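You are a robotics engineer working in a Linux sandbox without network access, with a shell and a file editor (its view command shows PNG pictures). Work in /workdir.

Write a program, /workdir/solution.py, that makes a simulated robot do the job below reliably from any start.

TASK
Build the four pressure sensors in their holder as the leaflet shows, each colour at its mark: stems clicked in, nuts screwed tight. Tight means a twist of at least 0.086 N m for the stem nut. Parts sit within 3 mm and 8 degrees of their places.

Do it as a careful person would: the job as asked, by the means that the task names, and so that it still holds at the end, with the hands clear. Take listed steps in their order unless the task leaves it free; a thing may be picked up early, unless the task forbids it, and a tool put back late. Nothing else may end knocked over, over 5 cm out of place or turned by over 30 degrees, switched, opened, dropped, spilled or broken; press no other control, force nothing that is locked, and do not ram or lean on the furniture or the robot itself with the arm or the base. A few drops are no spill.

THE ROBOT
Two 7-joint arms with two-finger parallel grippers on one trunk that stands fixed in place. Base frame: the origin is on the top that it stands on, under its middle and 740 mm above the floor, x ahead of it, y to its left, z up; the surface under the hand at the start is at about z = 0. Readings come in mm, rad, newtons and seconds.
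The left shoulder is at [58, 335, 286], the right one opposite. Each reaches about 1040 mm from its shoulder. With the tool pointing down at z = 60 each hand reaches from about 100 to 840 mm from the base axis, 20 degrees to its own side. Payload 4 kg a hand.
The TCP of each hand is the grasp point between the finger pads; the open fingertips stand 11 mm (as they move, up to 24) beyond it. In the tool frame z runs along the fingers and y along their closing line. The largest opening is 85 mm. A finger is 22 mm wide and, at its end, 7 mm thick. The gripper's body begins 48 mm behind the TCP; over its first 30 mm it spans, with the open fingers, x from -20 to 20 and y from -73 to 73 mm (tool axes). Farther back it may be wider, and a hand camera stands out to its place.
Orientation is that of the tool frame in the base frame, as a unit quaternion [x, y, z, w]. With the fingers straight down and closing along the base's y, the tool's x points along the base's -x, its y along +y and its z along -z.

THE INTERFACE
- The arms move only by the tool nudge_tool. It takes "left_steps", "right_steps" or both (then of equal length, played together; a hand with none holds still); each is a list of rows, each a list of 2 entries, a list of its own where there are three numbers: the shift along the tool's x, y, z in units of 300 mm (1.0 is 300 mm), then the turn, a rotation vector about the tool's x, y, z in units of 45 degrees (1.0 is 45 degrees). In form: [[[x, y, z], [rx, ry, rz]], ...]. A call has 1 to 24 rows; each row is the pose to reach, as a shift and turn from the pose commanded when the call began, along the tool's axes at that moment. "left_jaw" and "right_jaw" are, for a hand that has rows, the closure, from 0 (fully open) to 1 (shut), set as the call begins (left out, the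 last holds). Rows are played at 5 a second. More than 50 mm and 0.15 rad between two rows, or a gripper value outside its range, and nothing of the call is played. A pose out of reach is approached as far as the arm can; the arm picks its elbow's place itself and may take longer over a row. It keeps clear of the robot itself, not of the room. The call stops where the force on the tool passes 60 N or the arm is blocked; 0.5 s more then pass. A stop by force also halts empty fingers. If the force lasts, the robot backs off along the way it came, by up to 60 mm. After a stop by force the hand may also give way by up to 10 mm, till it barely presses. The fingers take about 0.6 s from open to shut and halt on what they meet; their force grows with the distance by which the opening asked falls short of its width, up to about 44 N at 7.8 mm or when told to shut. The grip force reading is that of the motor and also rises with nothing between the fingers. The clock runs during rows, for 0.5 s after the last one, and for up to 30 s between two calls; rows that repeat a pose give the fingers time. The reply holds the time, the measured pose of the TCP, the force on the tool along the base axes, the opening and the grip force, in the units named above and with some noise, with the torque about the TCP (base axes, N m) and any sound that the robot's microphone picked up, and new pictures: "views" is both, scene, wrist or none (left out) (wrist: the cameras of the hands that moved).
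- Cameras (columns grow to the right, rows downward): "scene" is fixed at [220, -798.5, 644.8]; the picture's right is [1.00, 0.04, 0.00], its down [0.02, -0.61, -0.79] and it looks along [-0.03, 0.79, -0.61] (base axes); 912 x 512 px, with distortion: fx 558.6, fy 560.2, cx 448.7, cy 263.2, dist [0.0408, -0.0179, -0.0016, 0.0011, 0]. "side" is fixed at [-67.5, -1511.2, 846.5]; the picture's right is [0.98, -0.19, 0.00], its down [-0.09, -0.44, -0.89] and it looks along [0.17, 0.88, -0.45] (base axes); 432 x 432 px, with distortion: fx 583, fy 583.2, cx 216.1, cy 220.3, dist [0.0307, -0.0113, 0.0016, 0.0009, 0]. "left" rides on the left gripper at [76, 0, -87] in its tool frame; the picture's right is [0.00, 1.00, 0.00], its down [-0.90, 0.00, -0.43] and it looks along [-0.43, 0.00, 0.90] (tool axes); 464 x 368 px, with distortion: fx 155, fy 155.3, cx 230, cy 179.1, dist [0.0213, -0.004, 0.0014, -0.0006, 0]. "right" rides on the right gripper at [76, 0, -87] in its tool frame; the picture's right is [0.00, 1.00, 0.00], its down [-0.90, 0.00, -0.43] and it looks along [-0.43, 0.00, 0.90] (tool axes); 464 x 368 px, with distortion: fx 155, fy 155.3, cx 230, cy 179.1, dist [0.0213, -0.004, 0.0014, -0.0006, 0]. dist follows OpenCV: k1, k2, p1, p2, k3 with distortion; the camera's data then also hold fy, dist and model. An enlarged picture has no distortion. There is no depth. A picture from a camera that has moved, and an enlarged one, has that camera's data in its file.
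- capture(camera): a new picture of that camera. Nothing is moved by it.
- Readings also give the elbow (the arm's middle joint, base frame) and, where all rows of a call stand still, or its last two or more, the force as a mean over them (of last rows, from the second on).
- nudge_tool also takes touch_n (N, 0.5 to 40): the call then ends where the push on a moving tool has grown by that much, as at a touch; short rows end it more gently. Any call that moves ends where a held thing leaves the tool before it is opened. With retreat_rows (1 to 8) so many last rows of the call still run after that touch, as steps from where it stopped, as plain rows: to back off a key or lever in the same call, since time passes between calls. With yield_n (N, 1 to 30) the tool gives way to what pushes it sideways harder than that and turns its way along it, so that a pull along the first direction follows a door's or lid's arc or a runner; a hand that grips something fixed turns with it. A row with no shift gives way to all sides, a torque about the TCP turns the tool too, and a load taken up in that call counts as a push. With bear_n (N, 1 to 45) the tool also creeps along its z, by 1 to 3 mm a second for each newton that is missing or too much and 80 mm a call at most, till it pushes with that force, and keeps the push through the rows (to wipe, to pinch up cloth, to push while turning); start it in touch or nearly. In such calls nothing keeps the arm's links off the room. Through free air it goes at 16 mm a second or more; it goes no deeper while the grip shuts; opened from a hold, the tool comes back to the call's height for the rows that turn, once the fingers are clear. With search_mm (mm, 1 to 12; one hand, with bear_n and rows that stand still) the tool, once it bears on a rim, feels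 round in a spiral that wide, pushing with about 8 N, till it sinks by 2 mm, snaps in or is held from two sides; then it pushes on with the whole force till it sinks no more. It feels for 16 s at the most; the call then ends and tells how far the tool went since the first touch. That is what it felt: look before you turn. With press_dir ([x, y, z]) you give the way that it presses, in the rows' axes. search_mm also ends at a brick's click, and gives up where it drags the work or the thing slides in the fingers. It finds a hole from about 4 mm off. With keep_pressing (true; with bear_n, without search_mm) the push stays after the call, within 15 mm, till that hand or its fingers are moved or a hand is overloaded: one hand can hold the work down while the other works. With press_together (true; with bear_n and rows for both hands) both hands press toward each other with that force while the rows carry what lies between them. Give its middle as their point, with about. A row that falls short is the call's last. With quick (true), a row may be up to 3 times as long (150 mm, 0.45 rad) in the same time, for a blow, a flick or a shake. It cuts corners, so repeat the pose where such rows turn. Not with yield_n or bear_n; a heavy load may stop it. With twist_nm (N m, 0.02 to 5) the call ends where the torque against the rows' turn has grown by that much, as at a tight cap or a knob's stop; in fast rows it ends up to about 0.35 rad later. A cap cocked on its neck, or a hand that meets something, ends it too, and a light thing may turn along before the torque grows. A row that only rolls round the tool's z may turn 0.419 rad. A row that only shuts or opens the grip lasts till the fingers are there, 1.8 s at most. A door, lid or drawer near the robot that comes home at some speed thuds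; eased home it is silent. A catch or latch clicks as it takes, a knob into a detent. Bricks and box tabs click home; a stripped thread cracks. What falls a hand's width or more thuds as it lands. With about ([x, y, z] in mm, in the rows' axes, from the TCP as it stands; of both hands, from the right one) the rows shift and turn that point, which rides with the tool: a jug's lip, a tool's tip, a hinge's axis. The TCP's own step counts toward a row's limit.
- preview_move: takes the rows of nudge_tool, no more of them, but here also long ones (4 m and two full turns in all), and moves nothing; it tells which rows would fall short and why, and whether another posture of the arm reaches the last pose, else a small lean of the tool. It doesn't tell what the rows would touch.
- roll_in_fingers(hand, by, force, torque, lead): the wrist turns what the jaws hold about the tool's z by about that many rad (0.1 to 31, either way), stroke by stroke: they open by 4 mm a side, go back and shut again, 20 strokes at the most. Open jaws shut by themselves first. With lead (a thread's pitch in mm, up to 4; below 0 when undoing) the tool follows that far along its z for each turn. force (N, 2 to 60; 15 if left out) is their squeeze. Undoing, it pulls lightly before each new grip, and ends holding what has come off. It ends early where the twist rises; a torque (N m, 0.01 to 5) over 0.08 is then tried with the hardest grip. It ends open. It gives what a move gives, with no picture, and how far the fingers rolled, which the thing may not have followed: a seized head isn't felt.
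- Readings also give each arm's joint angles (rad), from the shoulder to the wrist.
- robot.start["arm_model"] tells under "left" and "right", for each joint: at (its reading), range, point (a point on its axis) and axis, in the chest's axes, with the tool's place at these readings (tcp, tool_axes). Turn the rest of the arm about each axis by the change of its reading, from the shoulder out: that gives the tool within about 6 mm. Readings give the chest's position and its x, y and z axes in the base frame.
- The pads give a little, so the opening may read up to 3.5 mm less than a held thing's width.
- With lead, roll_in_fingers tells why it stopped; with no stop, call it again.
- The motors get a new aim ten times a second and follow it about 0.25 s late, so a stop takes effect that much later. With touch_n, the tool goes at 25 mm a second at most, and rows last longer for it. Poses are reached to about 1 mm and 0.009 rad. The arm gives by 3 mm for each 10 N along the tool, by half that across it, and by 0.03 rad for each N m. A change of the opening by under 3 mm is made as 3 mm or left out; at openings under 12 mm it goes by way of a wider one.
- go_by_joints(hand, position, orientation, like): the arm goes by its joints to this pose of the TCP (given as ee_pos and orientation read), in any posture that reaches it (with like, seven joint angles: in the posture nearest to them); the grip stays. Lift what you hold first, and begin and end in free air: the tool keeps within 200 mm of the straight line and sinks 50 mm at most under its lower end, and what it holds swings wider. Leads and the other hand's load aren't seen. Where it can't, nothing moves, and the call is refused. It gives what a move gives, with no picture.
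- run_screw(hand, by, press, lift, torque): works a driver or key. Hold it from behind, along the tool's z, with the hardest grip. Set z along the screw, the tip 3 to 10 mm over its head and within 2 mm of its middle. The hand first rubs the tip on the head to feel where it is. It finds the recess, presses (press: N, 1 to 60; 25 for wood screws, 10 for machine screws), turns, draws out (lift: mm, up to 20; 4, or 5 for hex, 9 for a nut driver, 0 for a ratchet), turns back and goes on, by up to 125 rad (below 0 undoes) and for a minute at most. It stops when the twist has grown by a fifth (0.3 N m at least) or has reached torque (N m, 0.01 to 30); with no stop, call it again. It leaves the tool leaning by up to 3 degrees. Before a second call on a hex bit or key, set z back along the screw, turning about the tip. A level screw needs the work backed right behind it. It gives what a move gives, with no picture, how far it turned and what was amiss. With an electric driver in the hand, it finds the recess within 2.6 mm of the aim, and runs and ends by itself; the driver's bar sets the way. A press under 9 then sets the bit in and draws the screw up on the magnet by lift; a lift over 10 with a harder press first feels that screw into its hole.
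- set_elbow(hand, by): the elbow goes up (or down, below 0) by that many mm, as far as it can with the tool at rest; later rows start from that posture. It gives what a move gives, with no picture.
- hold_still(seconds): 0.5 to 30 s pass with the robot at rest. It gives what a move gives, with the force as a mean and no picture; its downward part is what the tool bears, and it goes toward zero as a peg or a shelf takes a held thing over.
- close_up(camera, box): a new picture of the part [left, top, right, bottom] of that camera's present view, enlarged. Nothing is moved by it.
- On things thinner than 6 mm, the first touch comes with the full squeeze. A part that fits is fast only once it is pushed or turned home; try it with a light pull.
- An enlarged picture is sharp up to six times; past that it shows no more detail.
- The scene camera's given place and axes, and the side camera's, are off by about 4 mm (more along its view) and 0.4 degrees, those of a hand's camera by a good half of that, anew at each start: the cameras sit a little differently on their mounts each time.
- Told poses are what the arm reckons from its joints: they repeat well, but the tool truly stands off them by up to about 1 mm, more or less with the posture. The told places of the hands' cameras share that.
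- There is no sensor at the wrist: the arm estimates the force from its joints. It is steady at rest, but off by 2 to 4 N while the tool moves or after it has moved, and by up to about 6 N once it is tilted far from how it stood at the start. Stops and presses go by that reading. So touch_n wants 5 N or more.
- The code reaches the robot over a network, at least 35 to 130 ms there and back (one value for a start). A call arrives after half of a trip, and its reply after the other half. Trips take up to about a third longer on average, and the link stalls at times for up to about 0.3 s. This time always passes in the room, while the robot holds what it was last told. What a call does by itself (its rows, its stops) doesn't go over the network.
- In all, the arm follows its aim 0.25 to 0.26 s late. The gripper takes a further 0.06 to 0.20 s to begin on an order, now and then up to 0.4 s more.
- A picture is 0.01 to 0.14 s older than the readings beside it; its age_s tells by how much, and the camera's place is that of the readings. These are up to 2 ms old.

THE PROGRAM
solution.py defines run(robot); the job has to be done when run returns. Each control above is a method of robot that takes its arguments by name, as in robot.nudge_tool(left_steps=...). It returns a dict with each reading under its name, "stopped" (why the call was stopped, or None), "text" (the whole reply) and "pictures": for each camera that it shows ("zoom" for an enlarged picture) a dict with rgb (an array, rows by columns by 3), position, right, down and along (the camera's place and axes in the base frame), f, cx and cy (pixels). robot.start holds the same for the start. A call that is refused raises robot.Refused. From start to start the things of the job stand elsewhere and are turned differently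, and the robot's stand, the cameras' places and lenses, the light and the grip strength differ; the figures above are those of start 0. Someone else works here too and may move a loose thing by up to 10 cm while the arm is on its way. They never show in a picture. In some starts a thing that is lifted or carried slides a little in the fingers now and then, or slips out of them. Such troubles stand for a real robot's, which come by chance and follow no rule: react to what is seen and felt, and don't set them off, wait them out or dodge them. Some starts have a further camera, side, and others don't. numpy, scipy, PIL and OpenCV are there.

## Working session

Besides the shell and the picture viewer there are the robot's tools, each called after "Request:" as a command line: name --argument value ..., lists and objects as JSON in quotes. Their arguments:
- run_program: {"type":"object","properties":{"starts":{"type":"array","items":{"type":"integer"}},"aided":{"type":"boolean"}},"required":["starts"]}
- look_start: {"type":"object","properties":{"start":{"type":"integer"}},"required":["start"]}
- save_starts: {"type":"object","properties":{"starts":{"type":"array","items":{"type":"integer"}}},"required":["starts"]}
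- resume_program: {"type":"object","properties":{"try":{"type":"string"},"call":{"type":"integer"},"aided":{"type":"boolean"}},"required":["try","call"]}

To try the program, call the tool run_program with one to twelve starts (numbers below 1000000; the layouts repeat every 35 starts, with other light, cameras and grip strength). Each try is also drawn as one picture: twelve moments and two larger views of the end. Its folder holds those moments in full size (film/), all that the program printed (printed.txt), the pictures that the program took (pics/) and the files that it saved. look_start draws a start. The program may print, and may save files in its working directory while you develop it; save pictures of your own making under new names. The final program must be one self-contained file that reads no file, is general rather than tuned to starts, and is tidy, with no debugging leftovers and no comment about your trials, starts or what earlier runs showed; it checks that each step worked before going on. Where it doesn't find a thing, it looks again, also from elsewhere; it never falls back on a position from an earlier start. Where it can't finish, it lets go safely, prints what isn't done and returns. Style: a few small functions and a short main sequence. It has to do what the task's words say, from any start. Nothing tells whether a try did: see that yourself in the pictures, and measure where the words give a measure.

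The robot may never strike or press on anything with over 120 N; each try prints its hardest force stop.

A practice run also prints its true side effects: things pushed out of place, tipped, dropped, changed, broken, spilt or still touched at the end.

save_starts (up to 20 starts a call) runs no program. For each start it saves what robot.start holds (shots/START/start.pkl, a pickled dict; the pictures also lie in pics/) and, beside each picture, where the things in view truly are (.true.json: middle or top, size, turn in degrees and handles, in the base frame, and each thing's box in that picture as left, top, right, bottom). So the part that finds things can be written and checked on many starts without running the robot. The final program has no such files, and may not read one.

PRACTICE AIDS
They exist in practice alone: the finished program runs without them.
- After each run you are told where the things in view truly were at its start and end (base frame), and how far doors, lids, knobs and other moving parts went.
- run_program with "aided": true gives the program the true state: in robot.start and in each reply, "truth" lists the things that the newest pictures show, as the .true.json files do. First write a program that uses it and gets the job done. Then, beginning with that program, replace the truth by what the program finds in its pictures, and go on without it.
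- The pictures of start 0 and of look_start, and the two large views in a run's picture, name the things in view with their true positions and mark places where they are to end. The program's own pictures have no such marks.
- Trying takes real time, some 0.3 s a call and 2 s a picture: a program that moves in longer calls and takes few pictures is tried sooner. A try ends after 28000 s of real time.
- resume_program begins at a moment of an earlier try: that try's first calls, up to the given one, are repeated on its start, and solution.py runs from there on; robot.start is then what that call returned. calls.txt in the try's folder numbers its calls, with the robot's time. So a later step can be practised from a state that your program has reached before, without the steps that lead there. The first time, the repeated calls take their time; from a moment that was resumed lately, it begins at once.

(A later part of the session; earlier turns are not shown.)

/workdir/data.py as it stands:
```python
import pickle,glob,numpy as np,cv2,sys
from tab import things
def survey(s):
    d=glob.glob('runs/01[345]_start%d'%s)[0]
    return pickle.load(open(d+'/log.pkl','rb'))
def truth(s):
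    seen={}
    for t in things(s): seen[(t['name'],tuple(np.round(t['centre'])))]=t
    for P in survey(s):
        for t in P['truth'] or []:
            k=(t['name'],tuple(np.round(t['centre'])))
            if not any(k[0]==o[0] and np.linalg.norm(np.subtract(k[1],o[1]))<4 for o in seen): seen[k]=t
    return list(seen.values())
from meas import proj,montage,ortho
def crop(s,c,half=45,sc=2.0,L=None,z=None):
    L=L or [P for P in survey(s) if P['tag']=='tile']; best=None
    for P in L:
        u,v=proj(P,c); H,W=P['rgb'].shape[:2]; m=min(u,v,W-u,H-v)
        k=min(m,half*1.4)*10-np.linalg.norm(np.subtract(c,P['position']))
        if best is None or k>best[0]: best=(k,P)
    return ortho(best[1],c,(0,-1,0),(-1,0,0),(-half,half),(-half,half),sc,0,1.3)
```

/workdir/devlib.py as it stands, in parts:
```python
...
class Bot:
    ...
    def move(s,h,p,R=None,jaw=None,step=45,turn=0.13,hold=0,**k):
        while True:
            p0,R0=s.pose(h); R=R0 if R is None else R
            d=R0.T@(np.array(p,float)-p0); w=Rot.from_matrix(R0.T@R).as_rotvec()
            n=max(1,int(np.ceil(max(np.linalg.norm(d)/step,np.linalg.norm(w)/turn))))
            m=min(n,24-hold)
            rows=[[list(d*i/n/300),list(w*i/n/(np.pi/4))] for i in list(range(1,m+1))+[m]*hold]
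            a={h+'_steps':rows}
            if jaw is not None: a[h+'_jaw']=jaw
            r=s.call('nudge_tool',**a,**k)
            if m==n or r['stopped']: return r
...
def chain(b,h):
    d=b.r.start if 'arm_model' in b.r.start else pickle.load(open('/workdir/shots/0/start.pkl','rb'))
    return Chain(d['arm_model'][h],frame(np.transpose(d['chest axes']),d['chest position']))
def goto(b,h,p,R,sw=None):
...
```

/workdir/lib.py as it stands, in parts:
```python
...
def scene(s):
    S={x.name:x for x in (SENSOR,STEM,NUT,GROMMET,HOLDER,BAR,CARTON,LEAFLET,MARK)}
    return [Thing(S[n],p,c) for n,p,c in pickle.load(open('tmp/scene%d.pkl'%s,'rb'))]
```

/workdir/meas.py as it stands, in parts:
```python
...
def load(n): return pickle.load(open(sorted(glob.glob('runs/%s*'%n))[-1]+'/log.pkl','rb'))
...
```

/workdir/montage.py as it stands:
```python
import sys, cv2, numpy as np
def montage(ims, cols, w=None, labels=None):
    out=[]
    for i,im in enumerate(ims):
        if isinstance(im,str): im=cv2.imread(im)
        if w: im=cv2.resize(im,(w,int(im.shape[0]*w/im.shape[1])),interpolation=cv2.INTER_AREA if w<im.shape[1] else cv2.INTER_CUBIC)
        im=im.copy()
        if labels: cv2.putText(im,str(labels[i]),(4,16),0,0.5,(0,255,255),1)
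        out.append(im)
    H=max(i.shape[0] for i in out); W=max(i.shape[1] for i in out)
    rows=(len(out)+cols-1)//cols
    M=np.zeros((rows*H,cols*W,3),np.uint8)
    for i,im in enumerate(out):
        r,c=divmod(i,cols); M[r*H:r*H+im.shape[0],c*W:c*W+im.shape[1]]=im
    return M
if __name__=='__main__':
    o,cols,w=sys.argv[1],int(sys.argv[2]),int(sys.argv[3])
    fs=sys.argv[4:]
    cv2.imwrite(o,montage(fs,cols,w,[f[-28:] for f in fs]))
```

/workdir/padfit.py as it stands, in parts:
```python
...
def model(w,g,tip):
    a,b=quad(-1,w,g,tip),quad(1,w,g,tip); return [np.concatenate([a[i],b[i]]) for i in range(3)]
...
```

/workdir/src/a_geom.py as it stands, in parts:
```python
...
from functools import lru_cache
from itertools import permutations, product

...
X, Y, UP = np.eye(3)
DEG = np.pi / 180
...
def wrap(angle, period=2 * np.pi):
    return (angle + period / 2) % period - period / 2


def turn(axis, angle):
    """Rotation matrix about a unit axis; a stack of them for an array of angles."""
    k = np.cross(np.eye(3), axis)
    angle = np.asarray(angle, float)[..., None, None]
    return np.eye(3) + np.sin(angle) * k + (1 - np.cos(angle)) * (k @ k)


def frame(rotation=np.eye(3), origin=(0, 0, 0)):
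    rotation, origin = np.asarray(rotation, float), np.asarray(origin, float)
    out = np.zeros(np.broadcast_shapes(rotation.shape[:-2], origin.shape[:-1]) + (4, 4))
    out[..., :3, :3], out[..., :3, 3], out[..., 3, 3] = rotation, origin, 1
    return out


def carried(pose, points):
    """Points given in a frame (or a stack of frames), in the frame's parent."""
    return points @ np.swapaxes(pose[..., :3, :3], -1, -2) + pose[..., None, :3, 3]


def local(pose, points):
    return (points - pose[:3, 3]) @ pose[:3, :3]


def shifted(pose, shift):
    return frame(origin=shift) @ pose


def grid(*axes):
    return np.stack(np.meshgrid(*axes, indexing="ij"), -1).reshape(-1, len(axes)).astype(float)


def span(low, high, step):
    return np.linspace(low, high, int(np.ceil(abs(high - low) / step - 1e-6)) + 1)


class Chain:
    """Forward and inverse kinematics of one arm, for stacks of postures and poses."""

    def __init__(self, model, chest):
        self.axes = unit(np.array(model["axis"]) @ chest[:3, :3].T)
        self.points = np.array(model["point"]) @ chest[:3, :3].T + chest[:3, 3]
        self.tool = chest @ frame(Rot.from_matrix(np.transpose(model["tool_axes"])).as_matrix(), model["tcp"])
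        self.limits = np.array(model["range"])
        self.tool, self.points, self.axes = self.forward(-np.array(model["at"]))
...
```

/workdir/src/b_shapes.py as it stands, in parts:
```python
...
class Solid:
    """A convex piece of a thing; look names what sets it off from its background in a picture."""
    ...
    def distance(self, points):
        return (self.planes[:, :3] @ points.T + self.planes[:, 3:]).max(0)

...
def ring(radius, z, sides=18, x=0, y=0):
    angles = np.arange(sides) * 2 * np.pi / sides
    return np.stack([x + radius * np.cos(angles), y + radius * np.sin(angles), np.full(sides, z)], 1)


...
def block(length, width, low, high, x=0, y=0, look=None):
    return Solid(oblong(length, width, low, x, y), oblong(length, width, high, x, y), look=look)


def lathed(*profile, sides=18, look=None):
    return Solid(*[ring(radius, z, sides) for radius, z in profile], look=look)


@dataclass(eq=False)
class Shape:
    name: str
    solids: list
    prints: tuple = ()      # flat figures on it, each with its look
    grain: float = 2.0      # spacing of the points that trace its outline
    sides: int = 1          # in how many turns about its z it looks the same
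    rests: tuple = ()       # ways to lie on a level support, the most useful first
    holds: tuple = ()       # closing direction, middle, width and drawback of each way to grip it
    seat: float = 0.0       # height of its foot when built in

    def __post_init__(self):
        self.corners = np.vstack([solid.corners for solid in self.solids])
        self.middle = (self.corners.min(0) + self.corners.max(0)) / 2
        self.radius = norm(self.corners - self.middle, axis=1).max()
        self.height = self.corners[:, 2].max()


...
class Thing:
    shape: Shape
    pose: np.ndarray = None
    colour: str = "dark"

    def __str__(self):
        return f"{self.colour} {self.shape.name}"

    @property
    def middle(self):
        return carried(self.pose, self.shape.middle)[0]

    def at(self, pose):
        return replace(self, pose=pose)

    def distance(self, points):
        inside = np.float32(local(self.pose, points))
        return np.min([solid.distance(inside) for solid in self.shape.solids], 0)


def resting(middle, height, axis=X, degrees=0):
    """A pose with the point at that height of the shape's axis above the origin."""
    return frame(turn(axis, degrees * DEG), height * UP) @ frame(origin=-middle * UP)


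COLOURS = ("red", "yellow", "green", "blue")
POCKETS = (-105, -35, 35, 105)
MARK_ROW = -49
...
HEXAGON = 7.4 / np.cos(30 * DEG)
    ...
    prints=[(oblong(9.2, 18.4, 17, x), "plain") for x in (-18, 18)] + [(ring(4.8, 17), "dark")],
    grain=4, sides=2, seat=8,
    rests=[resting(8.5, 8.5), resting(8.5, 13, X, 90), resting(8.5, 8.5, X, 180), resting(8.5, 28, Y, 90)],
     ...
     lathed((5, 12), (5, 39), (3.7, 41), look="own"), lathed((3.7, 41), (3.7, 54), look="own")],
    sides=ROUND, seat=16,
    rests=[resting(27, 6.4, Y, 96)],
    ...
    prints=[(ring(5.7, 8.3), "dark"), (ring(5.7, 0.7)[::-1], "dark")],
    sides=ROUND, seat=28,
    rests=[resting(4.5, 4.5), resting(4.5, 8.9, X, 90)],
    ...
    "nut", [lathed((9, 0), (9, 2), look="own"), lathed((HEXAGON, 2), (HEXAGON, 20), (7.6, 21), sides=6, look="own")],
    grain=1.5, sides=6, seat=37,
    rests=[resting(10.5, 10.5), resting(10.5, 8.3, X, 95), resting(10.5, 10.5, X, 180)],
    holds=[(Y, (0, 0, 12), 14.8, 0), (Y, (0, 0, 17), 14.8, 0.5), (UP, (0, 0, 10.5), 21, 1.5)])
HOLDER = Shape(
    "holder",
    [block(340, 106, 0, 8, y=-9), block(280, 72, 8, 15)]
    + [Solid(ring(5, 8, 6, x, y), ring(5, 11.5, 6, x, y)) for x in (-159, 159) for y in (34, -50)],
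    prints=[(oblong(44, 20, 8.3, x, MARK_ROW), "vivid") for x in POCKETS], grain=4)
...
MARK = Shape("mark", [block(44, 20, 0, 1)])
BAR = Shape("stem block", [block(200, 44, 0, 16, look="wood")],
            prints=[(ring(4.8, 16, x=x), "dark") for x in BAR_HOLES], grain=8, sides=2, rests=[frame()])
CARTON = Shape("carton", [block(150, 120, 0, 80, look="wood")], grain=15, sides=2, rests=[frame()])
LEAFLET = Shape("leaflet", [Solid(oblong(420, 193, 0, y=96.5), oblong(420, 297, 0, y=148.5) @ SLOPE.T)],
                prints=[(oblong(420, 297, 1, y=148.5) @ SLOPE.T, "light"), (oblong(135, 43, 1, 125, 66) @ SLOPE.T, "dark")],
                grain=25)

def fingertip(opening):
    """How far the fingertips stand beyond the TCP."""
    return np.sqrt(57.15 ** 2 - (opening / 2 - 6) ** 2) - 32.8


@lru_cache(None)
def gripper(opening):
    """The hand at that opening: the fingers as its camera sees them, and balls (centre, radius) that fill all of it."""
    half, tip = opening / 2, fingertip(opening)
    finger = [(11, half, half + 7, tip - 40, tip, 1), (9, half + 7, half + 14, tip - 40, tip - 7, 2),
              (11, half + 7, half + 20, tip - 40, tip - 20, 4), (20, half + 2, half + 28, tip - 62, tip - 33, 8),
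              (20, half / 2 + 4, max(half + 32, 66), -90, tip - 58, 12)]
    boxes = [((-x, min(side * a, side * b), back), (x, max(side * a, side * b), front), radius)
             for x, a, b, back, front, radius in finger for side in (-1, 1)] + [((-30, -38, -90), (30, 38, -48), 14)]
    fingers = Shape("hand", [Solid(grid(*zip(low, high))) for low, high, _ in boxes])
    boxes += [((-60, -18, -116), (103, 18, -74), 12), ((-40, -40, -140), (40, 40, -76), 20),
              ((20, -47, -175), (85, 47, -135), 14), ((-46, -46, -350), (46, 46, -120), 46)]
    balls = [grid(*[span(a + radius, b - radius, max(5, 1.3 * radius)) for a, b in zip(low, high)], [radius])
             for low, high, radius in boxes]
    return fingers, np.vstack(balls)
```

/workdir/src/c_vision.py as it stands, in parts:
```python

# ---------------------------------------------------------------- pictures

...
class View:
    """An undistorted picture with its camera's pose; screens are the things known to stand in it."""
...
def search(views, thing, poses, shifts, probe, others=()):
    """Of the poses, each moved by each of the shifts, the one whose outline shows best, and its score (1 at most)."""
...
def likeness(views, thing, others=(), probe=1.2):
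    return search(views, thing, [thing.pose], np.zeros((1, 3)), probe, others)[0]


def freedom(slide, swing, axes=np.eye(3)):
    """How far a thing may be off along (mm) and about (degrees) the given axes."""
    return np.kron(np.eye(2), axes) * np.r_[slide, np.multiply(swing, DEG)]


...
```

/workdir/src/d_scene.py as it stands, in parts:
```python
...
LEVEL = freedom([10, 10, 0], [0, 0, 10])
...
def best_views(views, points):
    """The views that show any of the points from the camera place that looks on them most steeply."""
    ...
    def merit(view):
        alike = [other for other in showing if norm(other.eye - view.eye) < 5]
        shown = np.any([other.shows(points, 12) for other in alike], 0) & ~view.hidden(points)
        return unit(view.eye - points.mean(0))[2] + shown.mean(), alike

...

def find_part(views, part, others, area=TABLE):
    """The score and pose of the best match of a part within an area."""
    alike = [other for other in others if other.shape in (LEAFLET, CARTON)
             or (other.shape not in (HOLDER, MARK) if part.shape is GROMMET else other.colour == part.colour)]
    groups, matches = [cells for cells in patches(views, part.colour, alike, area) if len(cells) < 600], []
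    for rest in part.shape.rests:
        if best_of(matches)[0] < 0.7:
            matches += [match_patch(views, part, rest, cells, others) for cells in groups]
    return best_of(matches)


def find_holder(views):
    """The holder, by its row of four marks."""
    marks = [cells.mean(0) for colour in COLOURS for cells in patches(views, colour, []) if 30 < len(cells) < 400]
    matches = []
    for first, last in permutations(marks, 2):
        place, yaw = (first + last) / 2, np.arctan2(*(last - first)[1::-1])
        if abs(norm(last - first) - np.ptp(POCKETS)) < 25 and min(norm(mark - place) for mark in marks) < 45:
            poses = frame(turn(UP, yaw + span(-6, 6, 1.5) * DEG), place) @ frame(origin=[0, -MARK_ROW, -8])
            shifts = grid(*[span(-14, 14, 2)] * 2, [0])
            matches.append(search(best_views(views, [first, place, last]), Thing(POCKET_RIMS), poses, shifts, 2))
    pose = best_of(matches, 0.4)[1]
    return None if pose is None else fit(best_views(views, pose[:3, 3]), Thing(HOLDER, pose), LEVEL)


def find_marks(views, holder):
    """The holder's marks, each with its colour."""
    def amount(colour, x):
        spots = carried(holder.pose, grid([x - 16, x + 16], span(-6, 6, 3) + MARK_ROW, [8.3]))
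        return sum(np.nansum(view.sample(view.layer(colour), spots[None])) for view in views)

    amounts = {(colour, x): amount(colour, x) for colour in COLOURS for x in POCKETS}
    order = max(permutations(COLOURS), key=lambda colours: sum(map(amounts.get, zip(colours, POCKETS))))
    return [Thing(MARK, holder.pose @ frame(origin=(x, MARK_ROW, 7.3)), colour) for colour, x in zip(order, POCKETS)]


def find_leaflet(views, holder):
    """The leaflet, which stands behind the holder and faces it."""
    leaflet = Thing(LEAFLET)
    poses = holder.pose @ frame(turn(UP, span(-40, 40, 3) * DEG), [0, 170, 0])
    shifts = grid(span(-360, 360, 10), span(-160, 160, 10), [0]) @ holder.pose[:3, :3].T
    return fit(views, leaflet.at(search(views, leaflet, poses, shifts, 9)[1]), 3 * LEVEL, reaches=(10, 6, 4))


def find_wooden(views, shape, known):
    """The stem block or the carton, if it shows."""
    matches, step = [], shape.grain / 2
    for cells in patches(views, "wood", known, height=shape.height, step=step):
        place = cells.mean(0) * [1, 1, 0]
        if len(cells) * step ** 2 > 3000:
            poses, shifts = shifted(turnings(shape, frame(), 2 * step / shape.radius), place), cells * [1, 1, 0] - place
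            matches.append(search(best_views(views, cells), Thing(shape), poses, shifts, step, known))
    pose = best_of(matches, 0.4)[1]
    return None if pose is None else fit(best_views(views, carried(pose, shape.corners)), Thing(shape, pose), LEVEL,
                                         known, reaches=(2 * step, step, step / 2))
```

View /workdir/tmp/m1.png

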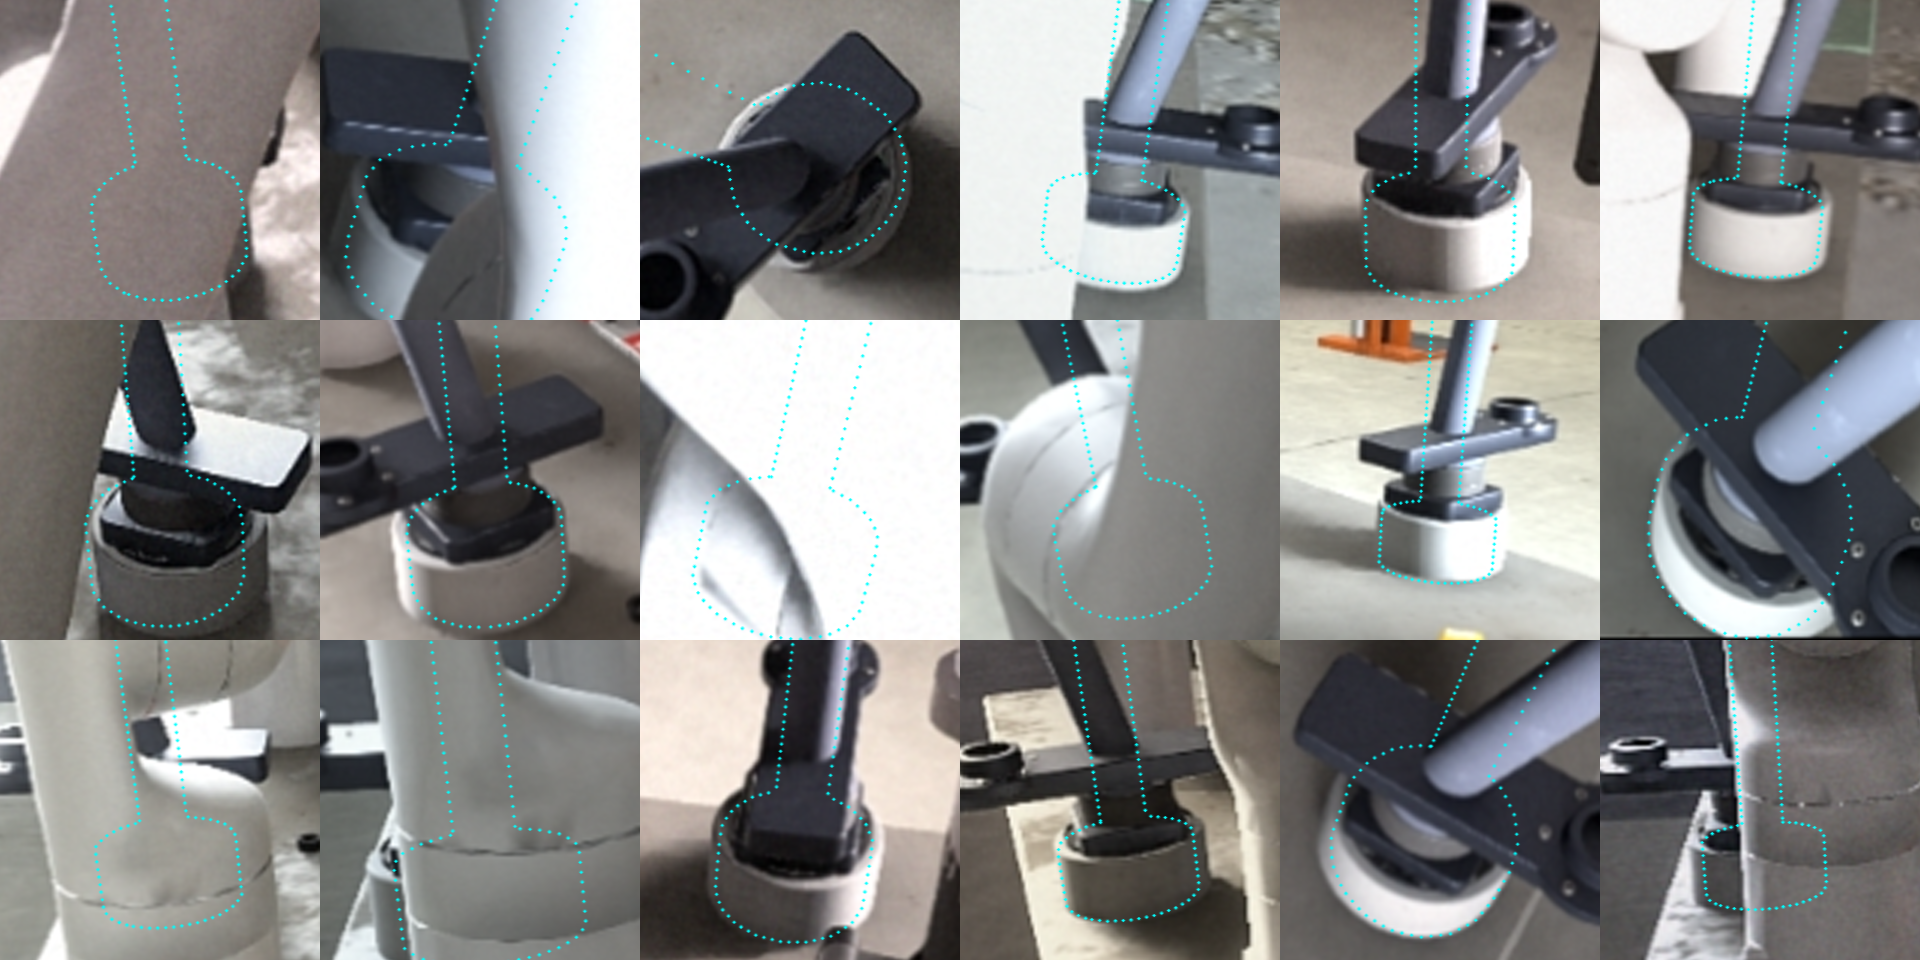

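```bash
cd /workdir && python3 - <<'E'
from lib import *
im=np.full((900,1500,3),255,np.uint8)
px=lambda p:(int(750+p[0]),int(450-p[1]))
for x in range(-700,701,100): cv2.line(im,px((x,-450)),px((x,450)),(220,220,220)); cv2.putText(im,str(x),px((x,-440)),0,0.4,(0,0,0))
for y in range(-400,401,100): cv2.line(im,px((-750,y)),px((750,y)),(220,220,220)); cv2.putText(im,str(y),px((-745,y)),0,0.4,(0,0,0))
col={'sensor':(0,0,255),'stem':(0,160,0),'nut':(255,0,0),'grommet':(0,0,0)}
names=set()
for s in range(35):
    T=scene(s); H=T[0].pose
    for t in T:
        if t.shape.name in col: cv2.circle(im,px(local(H,t.middle)),3,col[t.shape.name],-1)
        if t.shape is LEAFLET: a,b=local(H,carried(t.pose,np.array([[-210,0,0],[210,0,0.]]))); cv2.line(im,px(a),px(b),(200,200,0))
    cv2.drawMarker(im,px(local(H,np.zeros(3))),(255,0,255),0,10)
    for t in truth(s):
        names.add(t['name'])
        if 'carton' in t['name'] or 'box' in t['name']: cv2.circle(im,px(local(H,np.array(t['centre']))),8,(0,140,255),2)
print(names)
cv2.imwrite('tmp/m1.png',im)
E
```

```text
{'rubber grommet', 'sensor stem', 'wheel sensor', 'stem nut'}
```

View /workdir/tmp/m1.png

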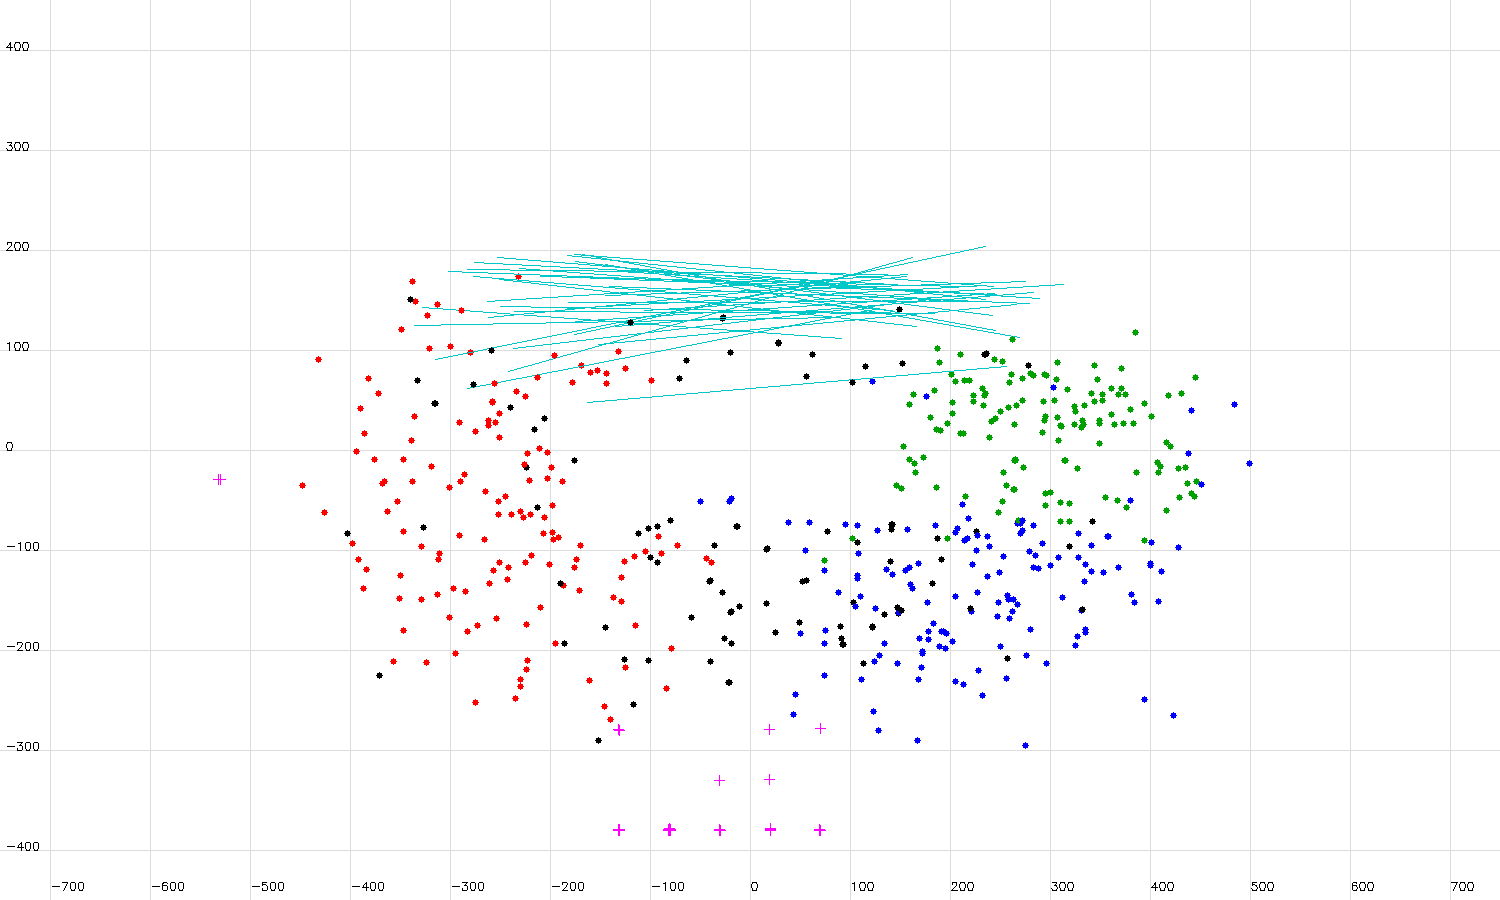

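```bash
cd /workdir && mkdir -p old && cp -r src old/src0 && python3 - <<'E'
s=open('src/a_geom.py').read()
i=s.index('class Chain:')
s=s[:i]+'''def raised(pose, height):
    return shifted(pose, height * UP)


def spins(count):
    return frame(turn(UP, np.arange(count) * 2 * np.pi / count))


def angle_between(first, second):
    return np.arccos(np.clip((np.sum(first[..., :3, :3] * second[..., :3, :3], (-1, -2)) - 1) / 2, -1, 1))


def gap_between(first, second):
    return norm(first[..., :3, 3] - second[..., :3, 3], axis=-1)


def strides(first, second, stride):
    """How many rows it takes to get from one pose to another."""
    return np.maximum(gap_between(first, second) / stride, angle_between(first, second) / 0.13)


def line(first, last, stride=25):
    """The rows of a straight move."""
    shares = np.linspace(0, 1, int(strides(first, last, stride)) + 2)[1:, None]
    swing = Rot.from_matrix(first[:3, :3].T @ last[:3, :3]).as_rotvec()
    return frame(first[:3, :3] @ Rot.from_rotvec(shares * swing).as_matrix(), first[:3, 3] + shares * (last - first)[:3, 3])


def cheapest(costs, penalty):
    """The least total of cost and penalty, and its index; penalties are worked out only as far as needed."""
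    totals, known = np.array(costs, float), set()
    while True:
        index = np.unravel_index(totals.argmin(), totals.shape)
        if index in known or np.isinf(totals[index]):
            return totals[index], *index
        known.add(index)
        totals[index] += penalty(*index)


class Linkage:
    """An arm with its elbow on top. A posture holds its heading, shoulder, elbow and three wrist angles."""

    COMFORT = np.array([[-1.8, -1.0, 0.6, -1.7, 0.4, -2.5], [1.8, 1.5, 2.35, 1.7, 1.7, 2.5]])
    LEEWAY = np.array([[0.8, 1.0, 0.3, 0.8, 0.28, 0.4], [0.8, 0.5, 0.13, 0.8, 0.25, 0.4]])

    def __init__(self, model, chest):
        joints = carried(chest, np.array([*model["point"][1::2], model["tcp"]]))
        self.shoulder, (self.upper, self.fore, self.hand) = joints[0], norm(np.diff(joints, axis=0), axis=1)
        self.roll_sign = -np.sign(model["axis"][0][2])

    def wrists(self, poses):
        return poses[..., :3, 3] - self.hand * poses[..., :3, 2]

    def postures(self, poses):
        x, y, z = np.moveaxis(self.wrists(poses) - self.shoulder, -1, 0)
        cosine = (x * x + y * y + z * z - self.upper ** 2 - self.fore ** 2) / (2 * self.upper * self.fore)
        heading, bend = np.arctan2(y, x), np.arccos(np.clip(cosine, -1, 1))
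        lean = np.arctan2(np.hypot(x, y), z) - np.arctan2(self.fore * np.sin(bend), self.upper + self.fore * np.cos(bend))
        hand = turn(Y, -lean - bend) @ turn(UP, -heading) @ poses[..., :3, :3] @ turn(UP, np.pi)
        return np.stack([heading, lean, bend, np.arctan2(hand[..., 1, 2], hand[..., 0, 2]),
                         np.arccos(np.clip(hand[..., 2, 2], -1, 1)), np.arctan2(hand[..., 2, 1], -hand[..., 2, 0])], -1)

    def forward(self, postures):
        """The elbows' places and the tool's poses."""
        heading, lean, bend, twist, flex, roll = np.moveaxis(postures, -1, 0)
        upper = turn(UP, heading) @ turn(Y, lean)
        fore = upper @ turn(Y, bend)
        hand = fore @ turn(UP, twist) @ turn(Y, flex) @ turn(UP, roll + np.pi)
        elbows = self.shoulder + self.upper * upper[..., 2]
        return elbows, frame(hand, elbows + self.fore * fore[..., 2] + self.hand * hand[..., 2])

    def strain(self, postures):
        """0 for a comfortable posture, 1 close to a joint's limit."""
        return np.maximum((self.COMFORT[0] - postures) / self.LEEWAY[0],
                          (postures - self.COMFORT[1]) / self.LEEWAY[1]).max(-1).clip(0)

    def spine(self, poses):
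        """Points along the forearm and the outer half of the upper arm."""
        elbows, shares = self.forward(self.postures(poses))[0], np.linspace(0, 1, 6)[:, None, None]
        return np.vstack([elbows + shares * (self.wrists(poses) - elbows),
                          elbows + shares * (self.shoulder - elbows) / 2]).reshape(-1, 3)
'''
open('src/a_geom.py','w').write(s)

s=open('src/b_shapes.py').read()
s=s.replace('''    seat: float = 0.0       # height of its foot when built in
''','''    seat: float = 0.0       # height of its foot when built in
    mouth: float = 0.0      # height of its foot where it begins to go in
    berth: float = 0.0      # room that the arms leave round it
''')
s=s.replace("grain=4, sides=2, seat=8,","grain=4, sides=2, seat=8, mouth=15,").replace("seat=16,","seat=16, mouth=25,").replace("seat=28,","seat=28, mouth=70,").replace("seat=37,","seat=37, mouth=70,")
s=s.replace("grain=15, sides=2, rests=[frame()])","grain=15, sides=2, berth=12)").replace("grain=8, sides=2, rests=[frame()])","grain=8, sides=2)").replace("                grain=25)","""                grain=25, berth=6)
TABLE = Shape("table", [block(4000, 4000, -50, 0)])
TRUNK = Shape("trunk", [lathed((51, 0), (51, 60)), block(180, 48, 76, 96, x=-20), Solid(ring(18, 96), ring(18, 950, x=-180))],
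              berth=5)
COLUMN = Shape("column", [lathed((48, 0), (54, 340))], berth=5)
FIXTURES = [Thing(TABLE, frame()), Thing(TRUNK, frame())] + [Thing(COLUMN, frame(origin=(60, y, 0))) for y in (-330, 330)]""")
s=s.replace('''    def at(self, pose):''','''    @property
    def corners(self):
        return carried(self.pose, self.shape.corners)

    def at(self, pose):''')
s=s.replace('''    def __str__(self):
        return f"{self.colour} {self.shape.name}"

''','')
s=s.replace('''def resting(''','''@dataclass(eq=False)
class Part(Thing):
    name: str = ""
    base: Thing = None          # what it is built on
    seat: np.ndarray = None     # its place on the base
    placed: bool = False
    done: bool = False
    detours: int = 0            # how often it has been put down on the table

    @property
    def goal(self):
        return self.base.pose @ self.seat


def resting(''')
s=s.replace("(Y, (0, 0, 17), 14.8, 0.5), (UP, (0, 0, 10.5), 21, 1.5)])","(Y, (0, 0, 17), 14.8, 0.5), (X, (0, 0, 12), 2 * HEXAGON, 4)])")
s+='''

@lru_cache(None)
def grasps(shape):
    """The tool poses, in a part's frame, in which the pads can hold it, with the width and drawback of each."""
    found, corners = [], np.vstack([shape.corners + slip * UP for slip in (-1.5, 1.5)])
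    for (closing, middle, width, drawback), angle, aside, depth in product(
            shape.holds, span(0, 345, 15) * DEG, span(-8, 8, 4), (2.5, 4, 6.5)):
        ahead = turn(closing, angle) @ np.roll(closing, 1)
        tool = frame(np.stack([np.cross(closing, ahead), closing, ahead], 1), middle)
        tool = tool @ frame(origin=(aside, 0, depth - fingertip(width)))
        if Thing(gripper(width)[0], tool).distance(corners).min() > -0.3:
            found.append((tool, width, drawback + (aside / 9) ** 2 + 3 / depth))
    return [np.array(column) for column in zip(*found)]
'''
open('src/b_shapes.py','w').write(s)

s=open('src/d_scene.py').read()
s=s.replace("TABLE","EVERYWHERE")
s=s.replace("norm(other.eye - view.eye) < 5]","norm(other.eye - view.eye) < 85]")
s=s.replace('''def find_part(''','''def track(views, thing, others, reach=5):
    """Corrects the pose of a thing that stands about where it was thought to; gives how well it shows there."""
    score, pose = search(views, thing, [thing.pose], grid(*[span(-reach, reach, 1)] * 2, [0]), 1.5, others)
    if score > 0.25:
        thing.pose = fit(views, thing.at(pose), freedom([3, 3, 0], [0, 0, 50 / thing.shape.radius]), others, (2, 1, 1)).pose
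    return score


def track_held(view, part, tool):
    """The pose of a part between the pads, where it may have slid."""
    axes, middle = tool[:3, :3], part.middle
    poses = frame(turn(axes[:, 1], span(-24, 24, 4) * DEG), middle) @ shifted(part.pose, -middle)
    pose = search([view], part, poses, grid(span(-10, 10, 1), [0], span(-10, 14, 1)) @ axes.T, 1)[1]
    stayed = fit([view], part, freedom([1, 0.3, 1], [0.5, 1.5, 0.5], axes), reaches=(2, 1, 1))
    slid = fit([view], part.at(pose), freedom([4, 0.3, 4], [0.5, 5, 0.5], axes), reaches=(2, 1, 1))
    return slid.pose if likeness([view], slid, probe=0.8) > likeness([view], stayed, probe=0.8) + 0.15 else stayed.pose


def find_part(''')
s=s.replace('''    return None if pose is None else fit(best_views(views, pose[:3, 3]), Thing(HOLDER, pose), LEVEL)
''','''    return None if pose is None else fit(best_views(views, pose[:3, 3]), Thing(HOLDER, pose), LEVEL).pose
''')
s=s.replace("3 * LEVEL, reaches=(10, 6, 4))","3 * LEVEL, reaches=(10, 6, 4)).pose").replace("known, reaches=(2 * step, step, step / 2))","known, reaches=(2 * step, step, step / 2)).pose")
s=s.replace('''    """The holder's marks, each with its colour."""''','''    """The colours of the holder's marks, in the order of its pockets."""''')
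s=s.replace('''    order = max(permutations(COLOURS), key=lambda colours: sum(map(amounts.get, zip(colours, POCKETS))))
    return [Thing(MARK, holder.pose @ frame(origin=(x, MARK_ROW, 7.3)), colour) for colour, x in zip(order, POCKETS)]
''','''    return max(permutations(COLOURS), key=lambda colours: sum(map(amounts.get, zip(colours, POCKETS))))
''')
s=s.replace('''other.shape in (LEAFLET, CARTON)
             or (other.shape not in (HOLDER, MARK) if''','''other.shape.berth
             or (other.shape not in (TABLE, HOLDER, MARK) if''')
open('src/d_scene.py','w').write(s)
E
cat > src/e_robot.py <<'E'


# ---------------------------------------------------------------- the robot

DOWN = frame(np.diag([-1, 1, -1]))
ROWS = 24
TOUCH = 6


class Trouble(Exception):
    """A step did not work."""


class Arm:
    def __init__(self, cell, side):
        start = cell.robot.start
        self.cell, self.side = cell, side
        self.links = Linkage(start["arm_model"][side], frame(np.transpose(start["chest axes"]), start["chest position"]))
        self.lens = View(cell.robot.capture(camera=side)["pictures"][side])
        self.lens.pose = inv(self.pose) @ self.lens.pose
        self.correction = frame()
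        self.part = self.hold = None    # the part in the fingers, and its pose in the tool frame
        self.shunned = []               # poses that have not worked

    @property
    def pose(self):
        readings = self.cell.readings
        return frame(Rot.from_quat(readings[f"{self.side}_orientation"]).as_matrix(), readings[f"{self.side}_ee_pos"])

    @property
    def opening(self):
        return self.cell.readings[f"{self.side}_opening"]

    def call(self, control, **arguments):
        """Uses a control that moves the arm; gives why it stopped early, if it did."""
        self.cell.readings = reply = getattr(self.cell.robot, control)(**arguments)
        self.cell.snapped |= "snap" in reply["text"].partition("heard")[2]
        if self.part:
            self.part.pose = self.pose @ self.hold
            if self.opening < 5 or "left the" in (reply["stopped"] or ""):
                self.part = None
                raise Trouble("it slipped out of the fingers")
        return reply["stopped"]

    def nudge(self, shifts, turns, **options):
        steps = np.stack([shifts / 300, turns / (45 * DEG)], 1).tolist()
        return self.call("nudge_tool", **{f"{self.side}_steps": steps}, **options)

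    def follow(self, poses, **options):
        start = self.pose
        for first in range(0, len(poses), ROWS):
            rows = inv(start) @ poses[first:first + ROWS]
            stopped = self.nudge(rows[:, :3, 3], Rot.from_matrix(rows[:, :3, :3]).as_rotvec(), **options)
            if stopped:
                return stopped
            start = start @ rows[-1]

    def move(self, *poses):
        """Follows the rows and comes to rest."""
        stopped = self.follow(np.array(poses + poses[-1:] * 3))
        if stopped or gap_between(self.pose, poses[-1]) > 12:
            raise Trouble(f"the {self.side} arm fell short ({stopped or 'out of reach'})")

    def align(self, pose):
        for _ in range(3):
            self.move(*line(self.pose, pose, 15))
            if gap_between(self.pose, pose) < 0.4:
                break

    def lower(self, pose):
        """Goes gently towards the pose until the hand touches something; gives how far it is left above it."""
        self.follow(np.array([*line(self.pose, pose, 1.9), pose]), touch_n=TOUCH)
        return self.pose[2, 3] - pose[2, 3]

    def bear(self, force):
        self.follow(np.array([self.pose] * 8), bear_n=force, press_dir=(-self.pose[2, :3]).tolist())

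    def grip(self, opening):
        self.follow(np.array([self.pose] * 3), **{f"{self.side}_jaw": float(np.clip(1 - opening / 85, 0, 1))})

    def release(self):
        self.part = None
        self.grip(self.opening + 11)

    def roll(self, angle, advance, **options):
        shares = np.linspace(0, 1, int(abs(angle) / 0.39) + 2)[1:]
        along = np.outer([*shares, 1], UP)
        return self.nudge(advance * along, angle * along, **options)

    def close_up(self, box):
        picture = self.cell.robot.close_up(camera=self.side, box=[int(edge) for edge in box])["pictures"]["zoom"]
        return View(picture, self.correction, [Thing(gripper(round(self.opening))[0], self.pose)])

    def picture(self, points, border):
        """A close-up of the points and of that much round them."""
        pixels = self.lens.pixels(local(self.pose, points)[:, None] + border * np.array([X, -X, Y, -Y])).reshape(-1, 2)
        size = np.array(self.lens.rgb.shape[1::-1])
        half = size / 2 * np.clip((np.ptp(pixels, axis=0) / size).max(), 1 / 6, 1)
        middle = np.clip((pixels.min(0) + pixels.max(0)) / 2, half, size - half)
        return self.close_up([*(middle - half), *(middle + half)])

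    def clearance(self, poses, opening, things, load=None):
        """The least room, up to 20 mm, between the things and the arm in any of the poses."""
        balls = gripper(round(opening))[1]
        if load:
            filling = grid(*[span(axis.min(), axis.max(), 8) for axis in load.shape.corners.T])
            balls = np.vstack([balls, np.c_[carried(self.hold, filling), np.zeros(len(filling))]])
        poses = poses.reshape(-1, 4, 4)
        spine = self.links.spine(poses)
        centres = np.vstack([*carried(poses, balls[:, :3]), spine])
        radii, room = np.r_[np.tile(balls[:, 3], len(poses)), np.full(len(spine), 55)], 20
        for thing in things:
            near = np.flatnonzero(centres[:, 2] - radii < thing.middle[2] + thing.shape.radius + room)
            near = near[norm(centres[near] - thing.middle, axis=1) - radii[near] < thing.shape.radius + room]
            if len(near):
                room = min(room, (thing.distance(centres[near]) - 1.15 * radii[near]).min() - thing.shape.berth)
        return room

    def crowding(self, poses, opening, things):
        """A penalty for poses that come close to things; room underneath counts little."""
        if self.clearance(poses, opening, things) < 0.6:
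            return np.inf
        return max(8 / self.clearance(raised(poses, 6), opening, things) - 1, 0)

    def effort(self, poses):
        """What speaks against each pose, things apart; infinite if the arm can't take it."""
        strain = self.links.strain(self.links.postures(poses))
        tilt, slant = np.arccos(np.clip(-poses[..., 2, 2], -1, 1)), abs(poses[..., 2, 1])
        cost = 3 * strain ** 2 + 1.5 * tilt ** 2 + 3 * slant + self.cell.outside(self.links.wrists(poses)) / 150
        for pose in self.shunned:
            cost = cost + 3 * np.exp(-(gap_between(poses, pose) / 60) ** 2 - (angle_between(poses, pose) / 0.5) ** 2)
        return np.where((strain < 1) & (tilt < 68 * DEG), cost, np.inf)

    def posture_at(self, pose):
        """The posture at a pose near the present one, with the roll counted on from the joint's reading."""
        posture, roll = self.links.postures(pose), self.links.roll_sign * self.cell.readings[f"{self.side}_joint angles"][-1]
        posture[-1] = roll + wrap(posture[-1] - roll)
        return posture

    def way_to(self, poses):
        return abs(self.links.postures(poses) - self.posture_at(self.pose)) @ [0.3, 0.3, 0.3, 0.1, 0.1, 0.1]

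    def crossing(self, first, last, straight):
        """The rows between two poses on which the joints turn evenly, with the TCP on an arc or kept straight."""
        ends, count = np.array([self.posture_at(first), self.links.postures(last)]), 20
        for _ in range(2):
            shares = np.linspace(0, 1, count + 1)[:, None]
            poses, kept = self.links.forward(ends[0] + shares * (ends[1] - ends[0]))[1], slice(0 if straight else 2, 3)
            poses[:, kept, 3] = first[kept, 3] + shares * (last - first)[kept, 3]
            count = int(count * strides(poses[1:], poses[:-1], 42).max()) + 1
        return poses

    def routes(self, goal):
        """Ways up, across and down to the goal that are clear of all things, the lowest first."""
        things = self.cell.others(self.part)
        for height in sorted({max(height, min(self.pose[2, 3], goal[2, 3])) for height in (70, 110, 150, 220, 300, 380)}):
            first, last = [raised(pose, max(height - pose[2, 3], 0)) for pose in (self.pose, goal)]
            for straight in (True, False):
                across = self.crossing(first, last, straight)
                strain = self.links.strain(self.links.postures(across))
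                if strain.max() < max(1.25, strain[0] + 0.5) and self.clearance(across, self.opening, things, self.part) > 9:
                    yield np.array([*line(self.pose, first), *across, last, *line(last, goal)])
                    break

    def can_follow(self, poses):
        rows = inv(self.pose) @ poses
        steps = np.stack([rows[:, :3, 3] / 300, Rot.from_matrix(rows[:, :3, :3]).as_rotvec() / (45 * DEG)], 1).tolist()
        return "fall short" not in self.cell.robot.preview_move(**{f"{self.side}_steps": steps})["text"]

    def travel(self, goal, *later):
        """Goes to the goal, if there is a way to it and on through the later poses."""
        for route in islice(self.routes(goal), 3):
            samples = route[np.unique(np.linspace(0, len(route) - 1, ROWS - len(later)).round().astype(int))]
            if self.can_follow(np.array([*samples, *later])):
                self.move(*route)
                return True
        return False

    def park(self):
        pose = frame(turn(UP, np.pi), self.links.shoulder + [270, 0, 140]) @ DOWN
        if gap_between(self.pose, pose) > 15:
            self.travel(pose)


class Cell:
    """The robot and what is known of the things round it."""

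    def __init__(self, robot):
        self.robot, self.readings, self.snapped = robot, robot.start, False
        self.arms = [Arm(self, side) for side in ("left", "right")]
        self.holder, self.leaflet, self.bar, self.carton = map(Thing, (HOLDER, LEAFLET, BAR, CARTON))
        self.marks, self.parts = [], []

    def others(self, *apart):
        things = [*FIXTURES, self.holder, self.leaflet, self.bar, self.carton, *self.marks, *self.parts]
        return [thing for thing in things if thing.pose is not None and thing not in apart]

    def outside(self, points):
        """How far the points lie outside the area that the known things span."""
        hull = ConvexHull(np.vstack([thing.corners[:, :2] for thing in self.others() if thing.shape is not TABLE]))
        return (points[..., :2] @ hull.equations[:, :2].T + hull.equations[:, 2]).max(-1).clip(0)

    def go_to_best(self, options, costs, penalty):
        """Each option is a series of tool poses. Takes the best arm to the start of the best; gives arm and index."""
        penalty = lru_cache(None)(penalty)
        for _ in range(12):
            efforts = [arm.effort(options).max(1) + arm.way_to(options[:, 0]) + (np.inf if other.part else 0)
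                       for arm, other in permutations(self.arms)]
            total, side, index = cheapest(np.add(costs, efforts), lambda side, index: penalty(self.arms[side], index))
            if np.isinf(total):
                break
            self.arms[1 - side].park()
            if self.arms[side].travel(*options[index]):
                return self.arms[side], index
            self.arms[side].shunned.append(options[index, 0])
        raise Trouble("no hand can get there")
E
sed -i 's/from itertools import permutations, product/from itertools import islice, permutations, product/' src/a_geom.py; grep -n "TABLE\|EVERYWHERE" src/d_scene.py; cat padfit.py
```

```text
6:EVERYWHERE = ((-60, 1200), (-780, 780))
9:def patches(views, look, known, area=EVERYWHERE, height=8, step=3):
107:def find_part(views, part, others, area=EVERYWHERE):
110:             or (other.shape not in (TABLE, HOLDER, MARK) if part.shape is GROMMET else other.colour == part.colour)]
from ba import *
from data import survey
def quad(side,w,g,tip):
    y0,y1=side*(w/2+g[0]),side*(w/2+g[1]); z0,z1=tip-g[2],tip
    X=[];T=[];K=[]
    for k,y in enumerate((y0,y1)):
        for t in np.linspace(.1,.9,8): X.append([11,y,z0+t*(z1-z0)]);T.append([0,0,1]);K.append(k)
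    for k,z in enumerate((z0,z1)):
        for t in (.4,.5,.6): X.append([11,y0+t*(y1-y0),z]);T.append([0,1,0]);K.append(2+k)
    return np.array(X),np.array(T,float),K
def model(w,g,tip):
    a,b=quad(-1,w,g,tip),quad(1,w,g,tip); return [np.concatenate([a[i],b[i]]) for i in range(3)]
cams=[]
for s in range(35):
    L=[P for P in survey(s) if P['tag']=='pads']
    for i in (0,3): cams.append([(P,np.linalg.inv(frame(P['R'],P['p']))@told(P)) for P in L[i:i+2]])
print([ (c[0][0]['opening'],c[1][0]['opening']) for c in cams[:12]])
g=np.array([1.58,6.68,33.5,6.0,16.8]); D=np.zeros((len(cams),6))
def off(T,d): return frame(origin=d[:3])@T@tw(np.r_[0,0,0,d[3:]])
for i,c in enumerate(cams):
    P,T=c[1]; X,Tn,K=model(P['opening'],g,g[4]); G=np.log(P['rgb'].mean(2)+8).astype(np.float32)
    N=np.zeros_like(X); N[K==0,1]=-np.sign(X[K==0,1]);N[K==1,1]=np.sign(X[K==1,1]);N[K==2,2]=-1.5;N[K==3,2]=1.5
    S=np.mgrid[-6:6.1:.75,-6:6.1:.75,-6:6.1:.75].reshape(3,-1).T
    v=[cv2.remap(G,prj(P,T,X+k*N-S[:,None]).astype(np.float32),None,1) for k in (-.7,.7)]
    D[i,:3]=S[np.tanh((v[0]-v[1])*5).mean(1).argmax()]
for reach in (6,6,4,3,2,2):
    obs=[[edges(P,off(T,D[i]),*[model(P['opening'],g,g[3+j])[k] for k in (0,0,1)],reach) for j,(P,T) in enumerate(c)] for i,c in enumerate(cams)]
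    def res(d,i,g): return np.concatenate([np.sum((prj(P,off(T,d),model(P['opening'],g,g[3+j])[0],-0.33)-obs[i][j][0])*obs[i][j][1],1)*obs[i][j][2] for j,(P,T) in enumerate(cams[i])]+[d[3:]/0.35*0.5,d[:3]/2*0.3])
    for it in range(3):
        A=np.zeros((5,5));b=np.zeros(5);keep=[]
        for i in range(len(cams)):
            r=res(D[i],i,g); w=1/np.sqrt(1+(r/0.4)**2); w[-6:]=1
            Jd=np.stack([(res(D[i]+1e-3*e,i,g)-r)/1e-3 for e in np.eye(6)],1)*w[:,None]; Jg=np.stack([(res(D[i],i,g+1e-3*e)-r)/1e-3 for e in np.eye(5)],1)*w[:,None]
            Pi=np.linalg.pinv(Jd); M=Jg-Jd@Pi@Jg; A+=M.T@M; b-=M.T@(r*w); keep.append((Pi,Jg,r*w))
        dg=np.linalg.solve(A,b); g+=dg
        for i,(Pi,Jg,r) in enumerate(keep): D[i]-=Pi@(r+Jg@dg)
    R=np.array([res(D[i],i,g)[:-6] for i in range(len(cams))])
    print(reach,g,np.median(abs(R)),D.mean(0),D.std(0))
print(np.mean([[o[2] for o in ob] for ob in obs],0).round(1)); print(np.sort(np.median(abs(R),1))[-8:]); print(R.mean(0).reshape(4,-1).round(1)); print(D[52:54])
pickle.dump([np.linalg.inv(c[1][1])@off(c[1][1],D[i]) for i,c in enumerate(cams)],open('tmp/padcorr.pkl','wb'))
print(pickle.load(open('tmp/corr26.pkl','rb')));print(np.linalg.inv(cams[53][1][1])@off(cams[53][1][1],D[53]))
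```

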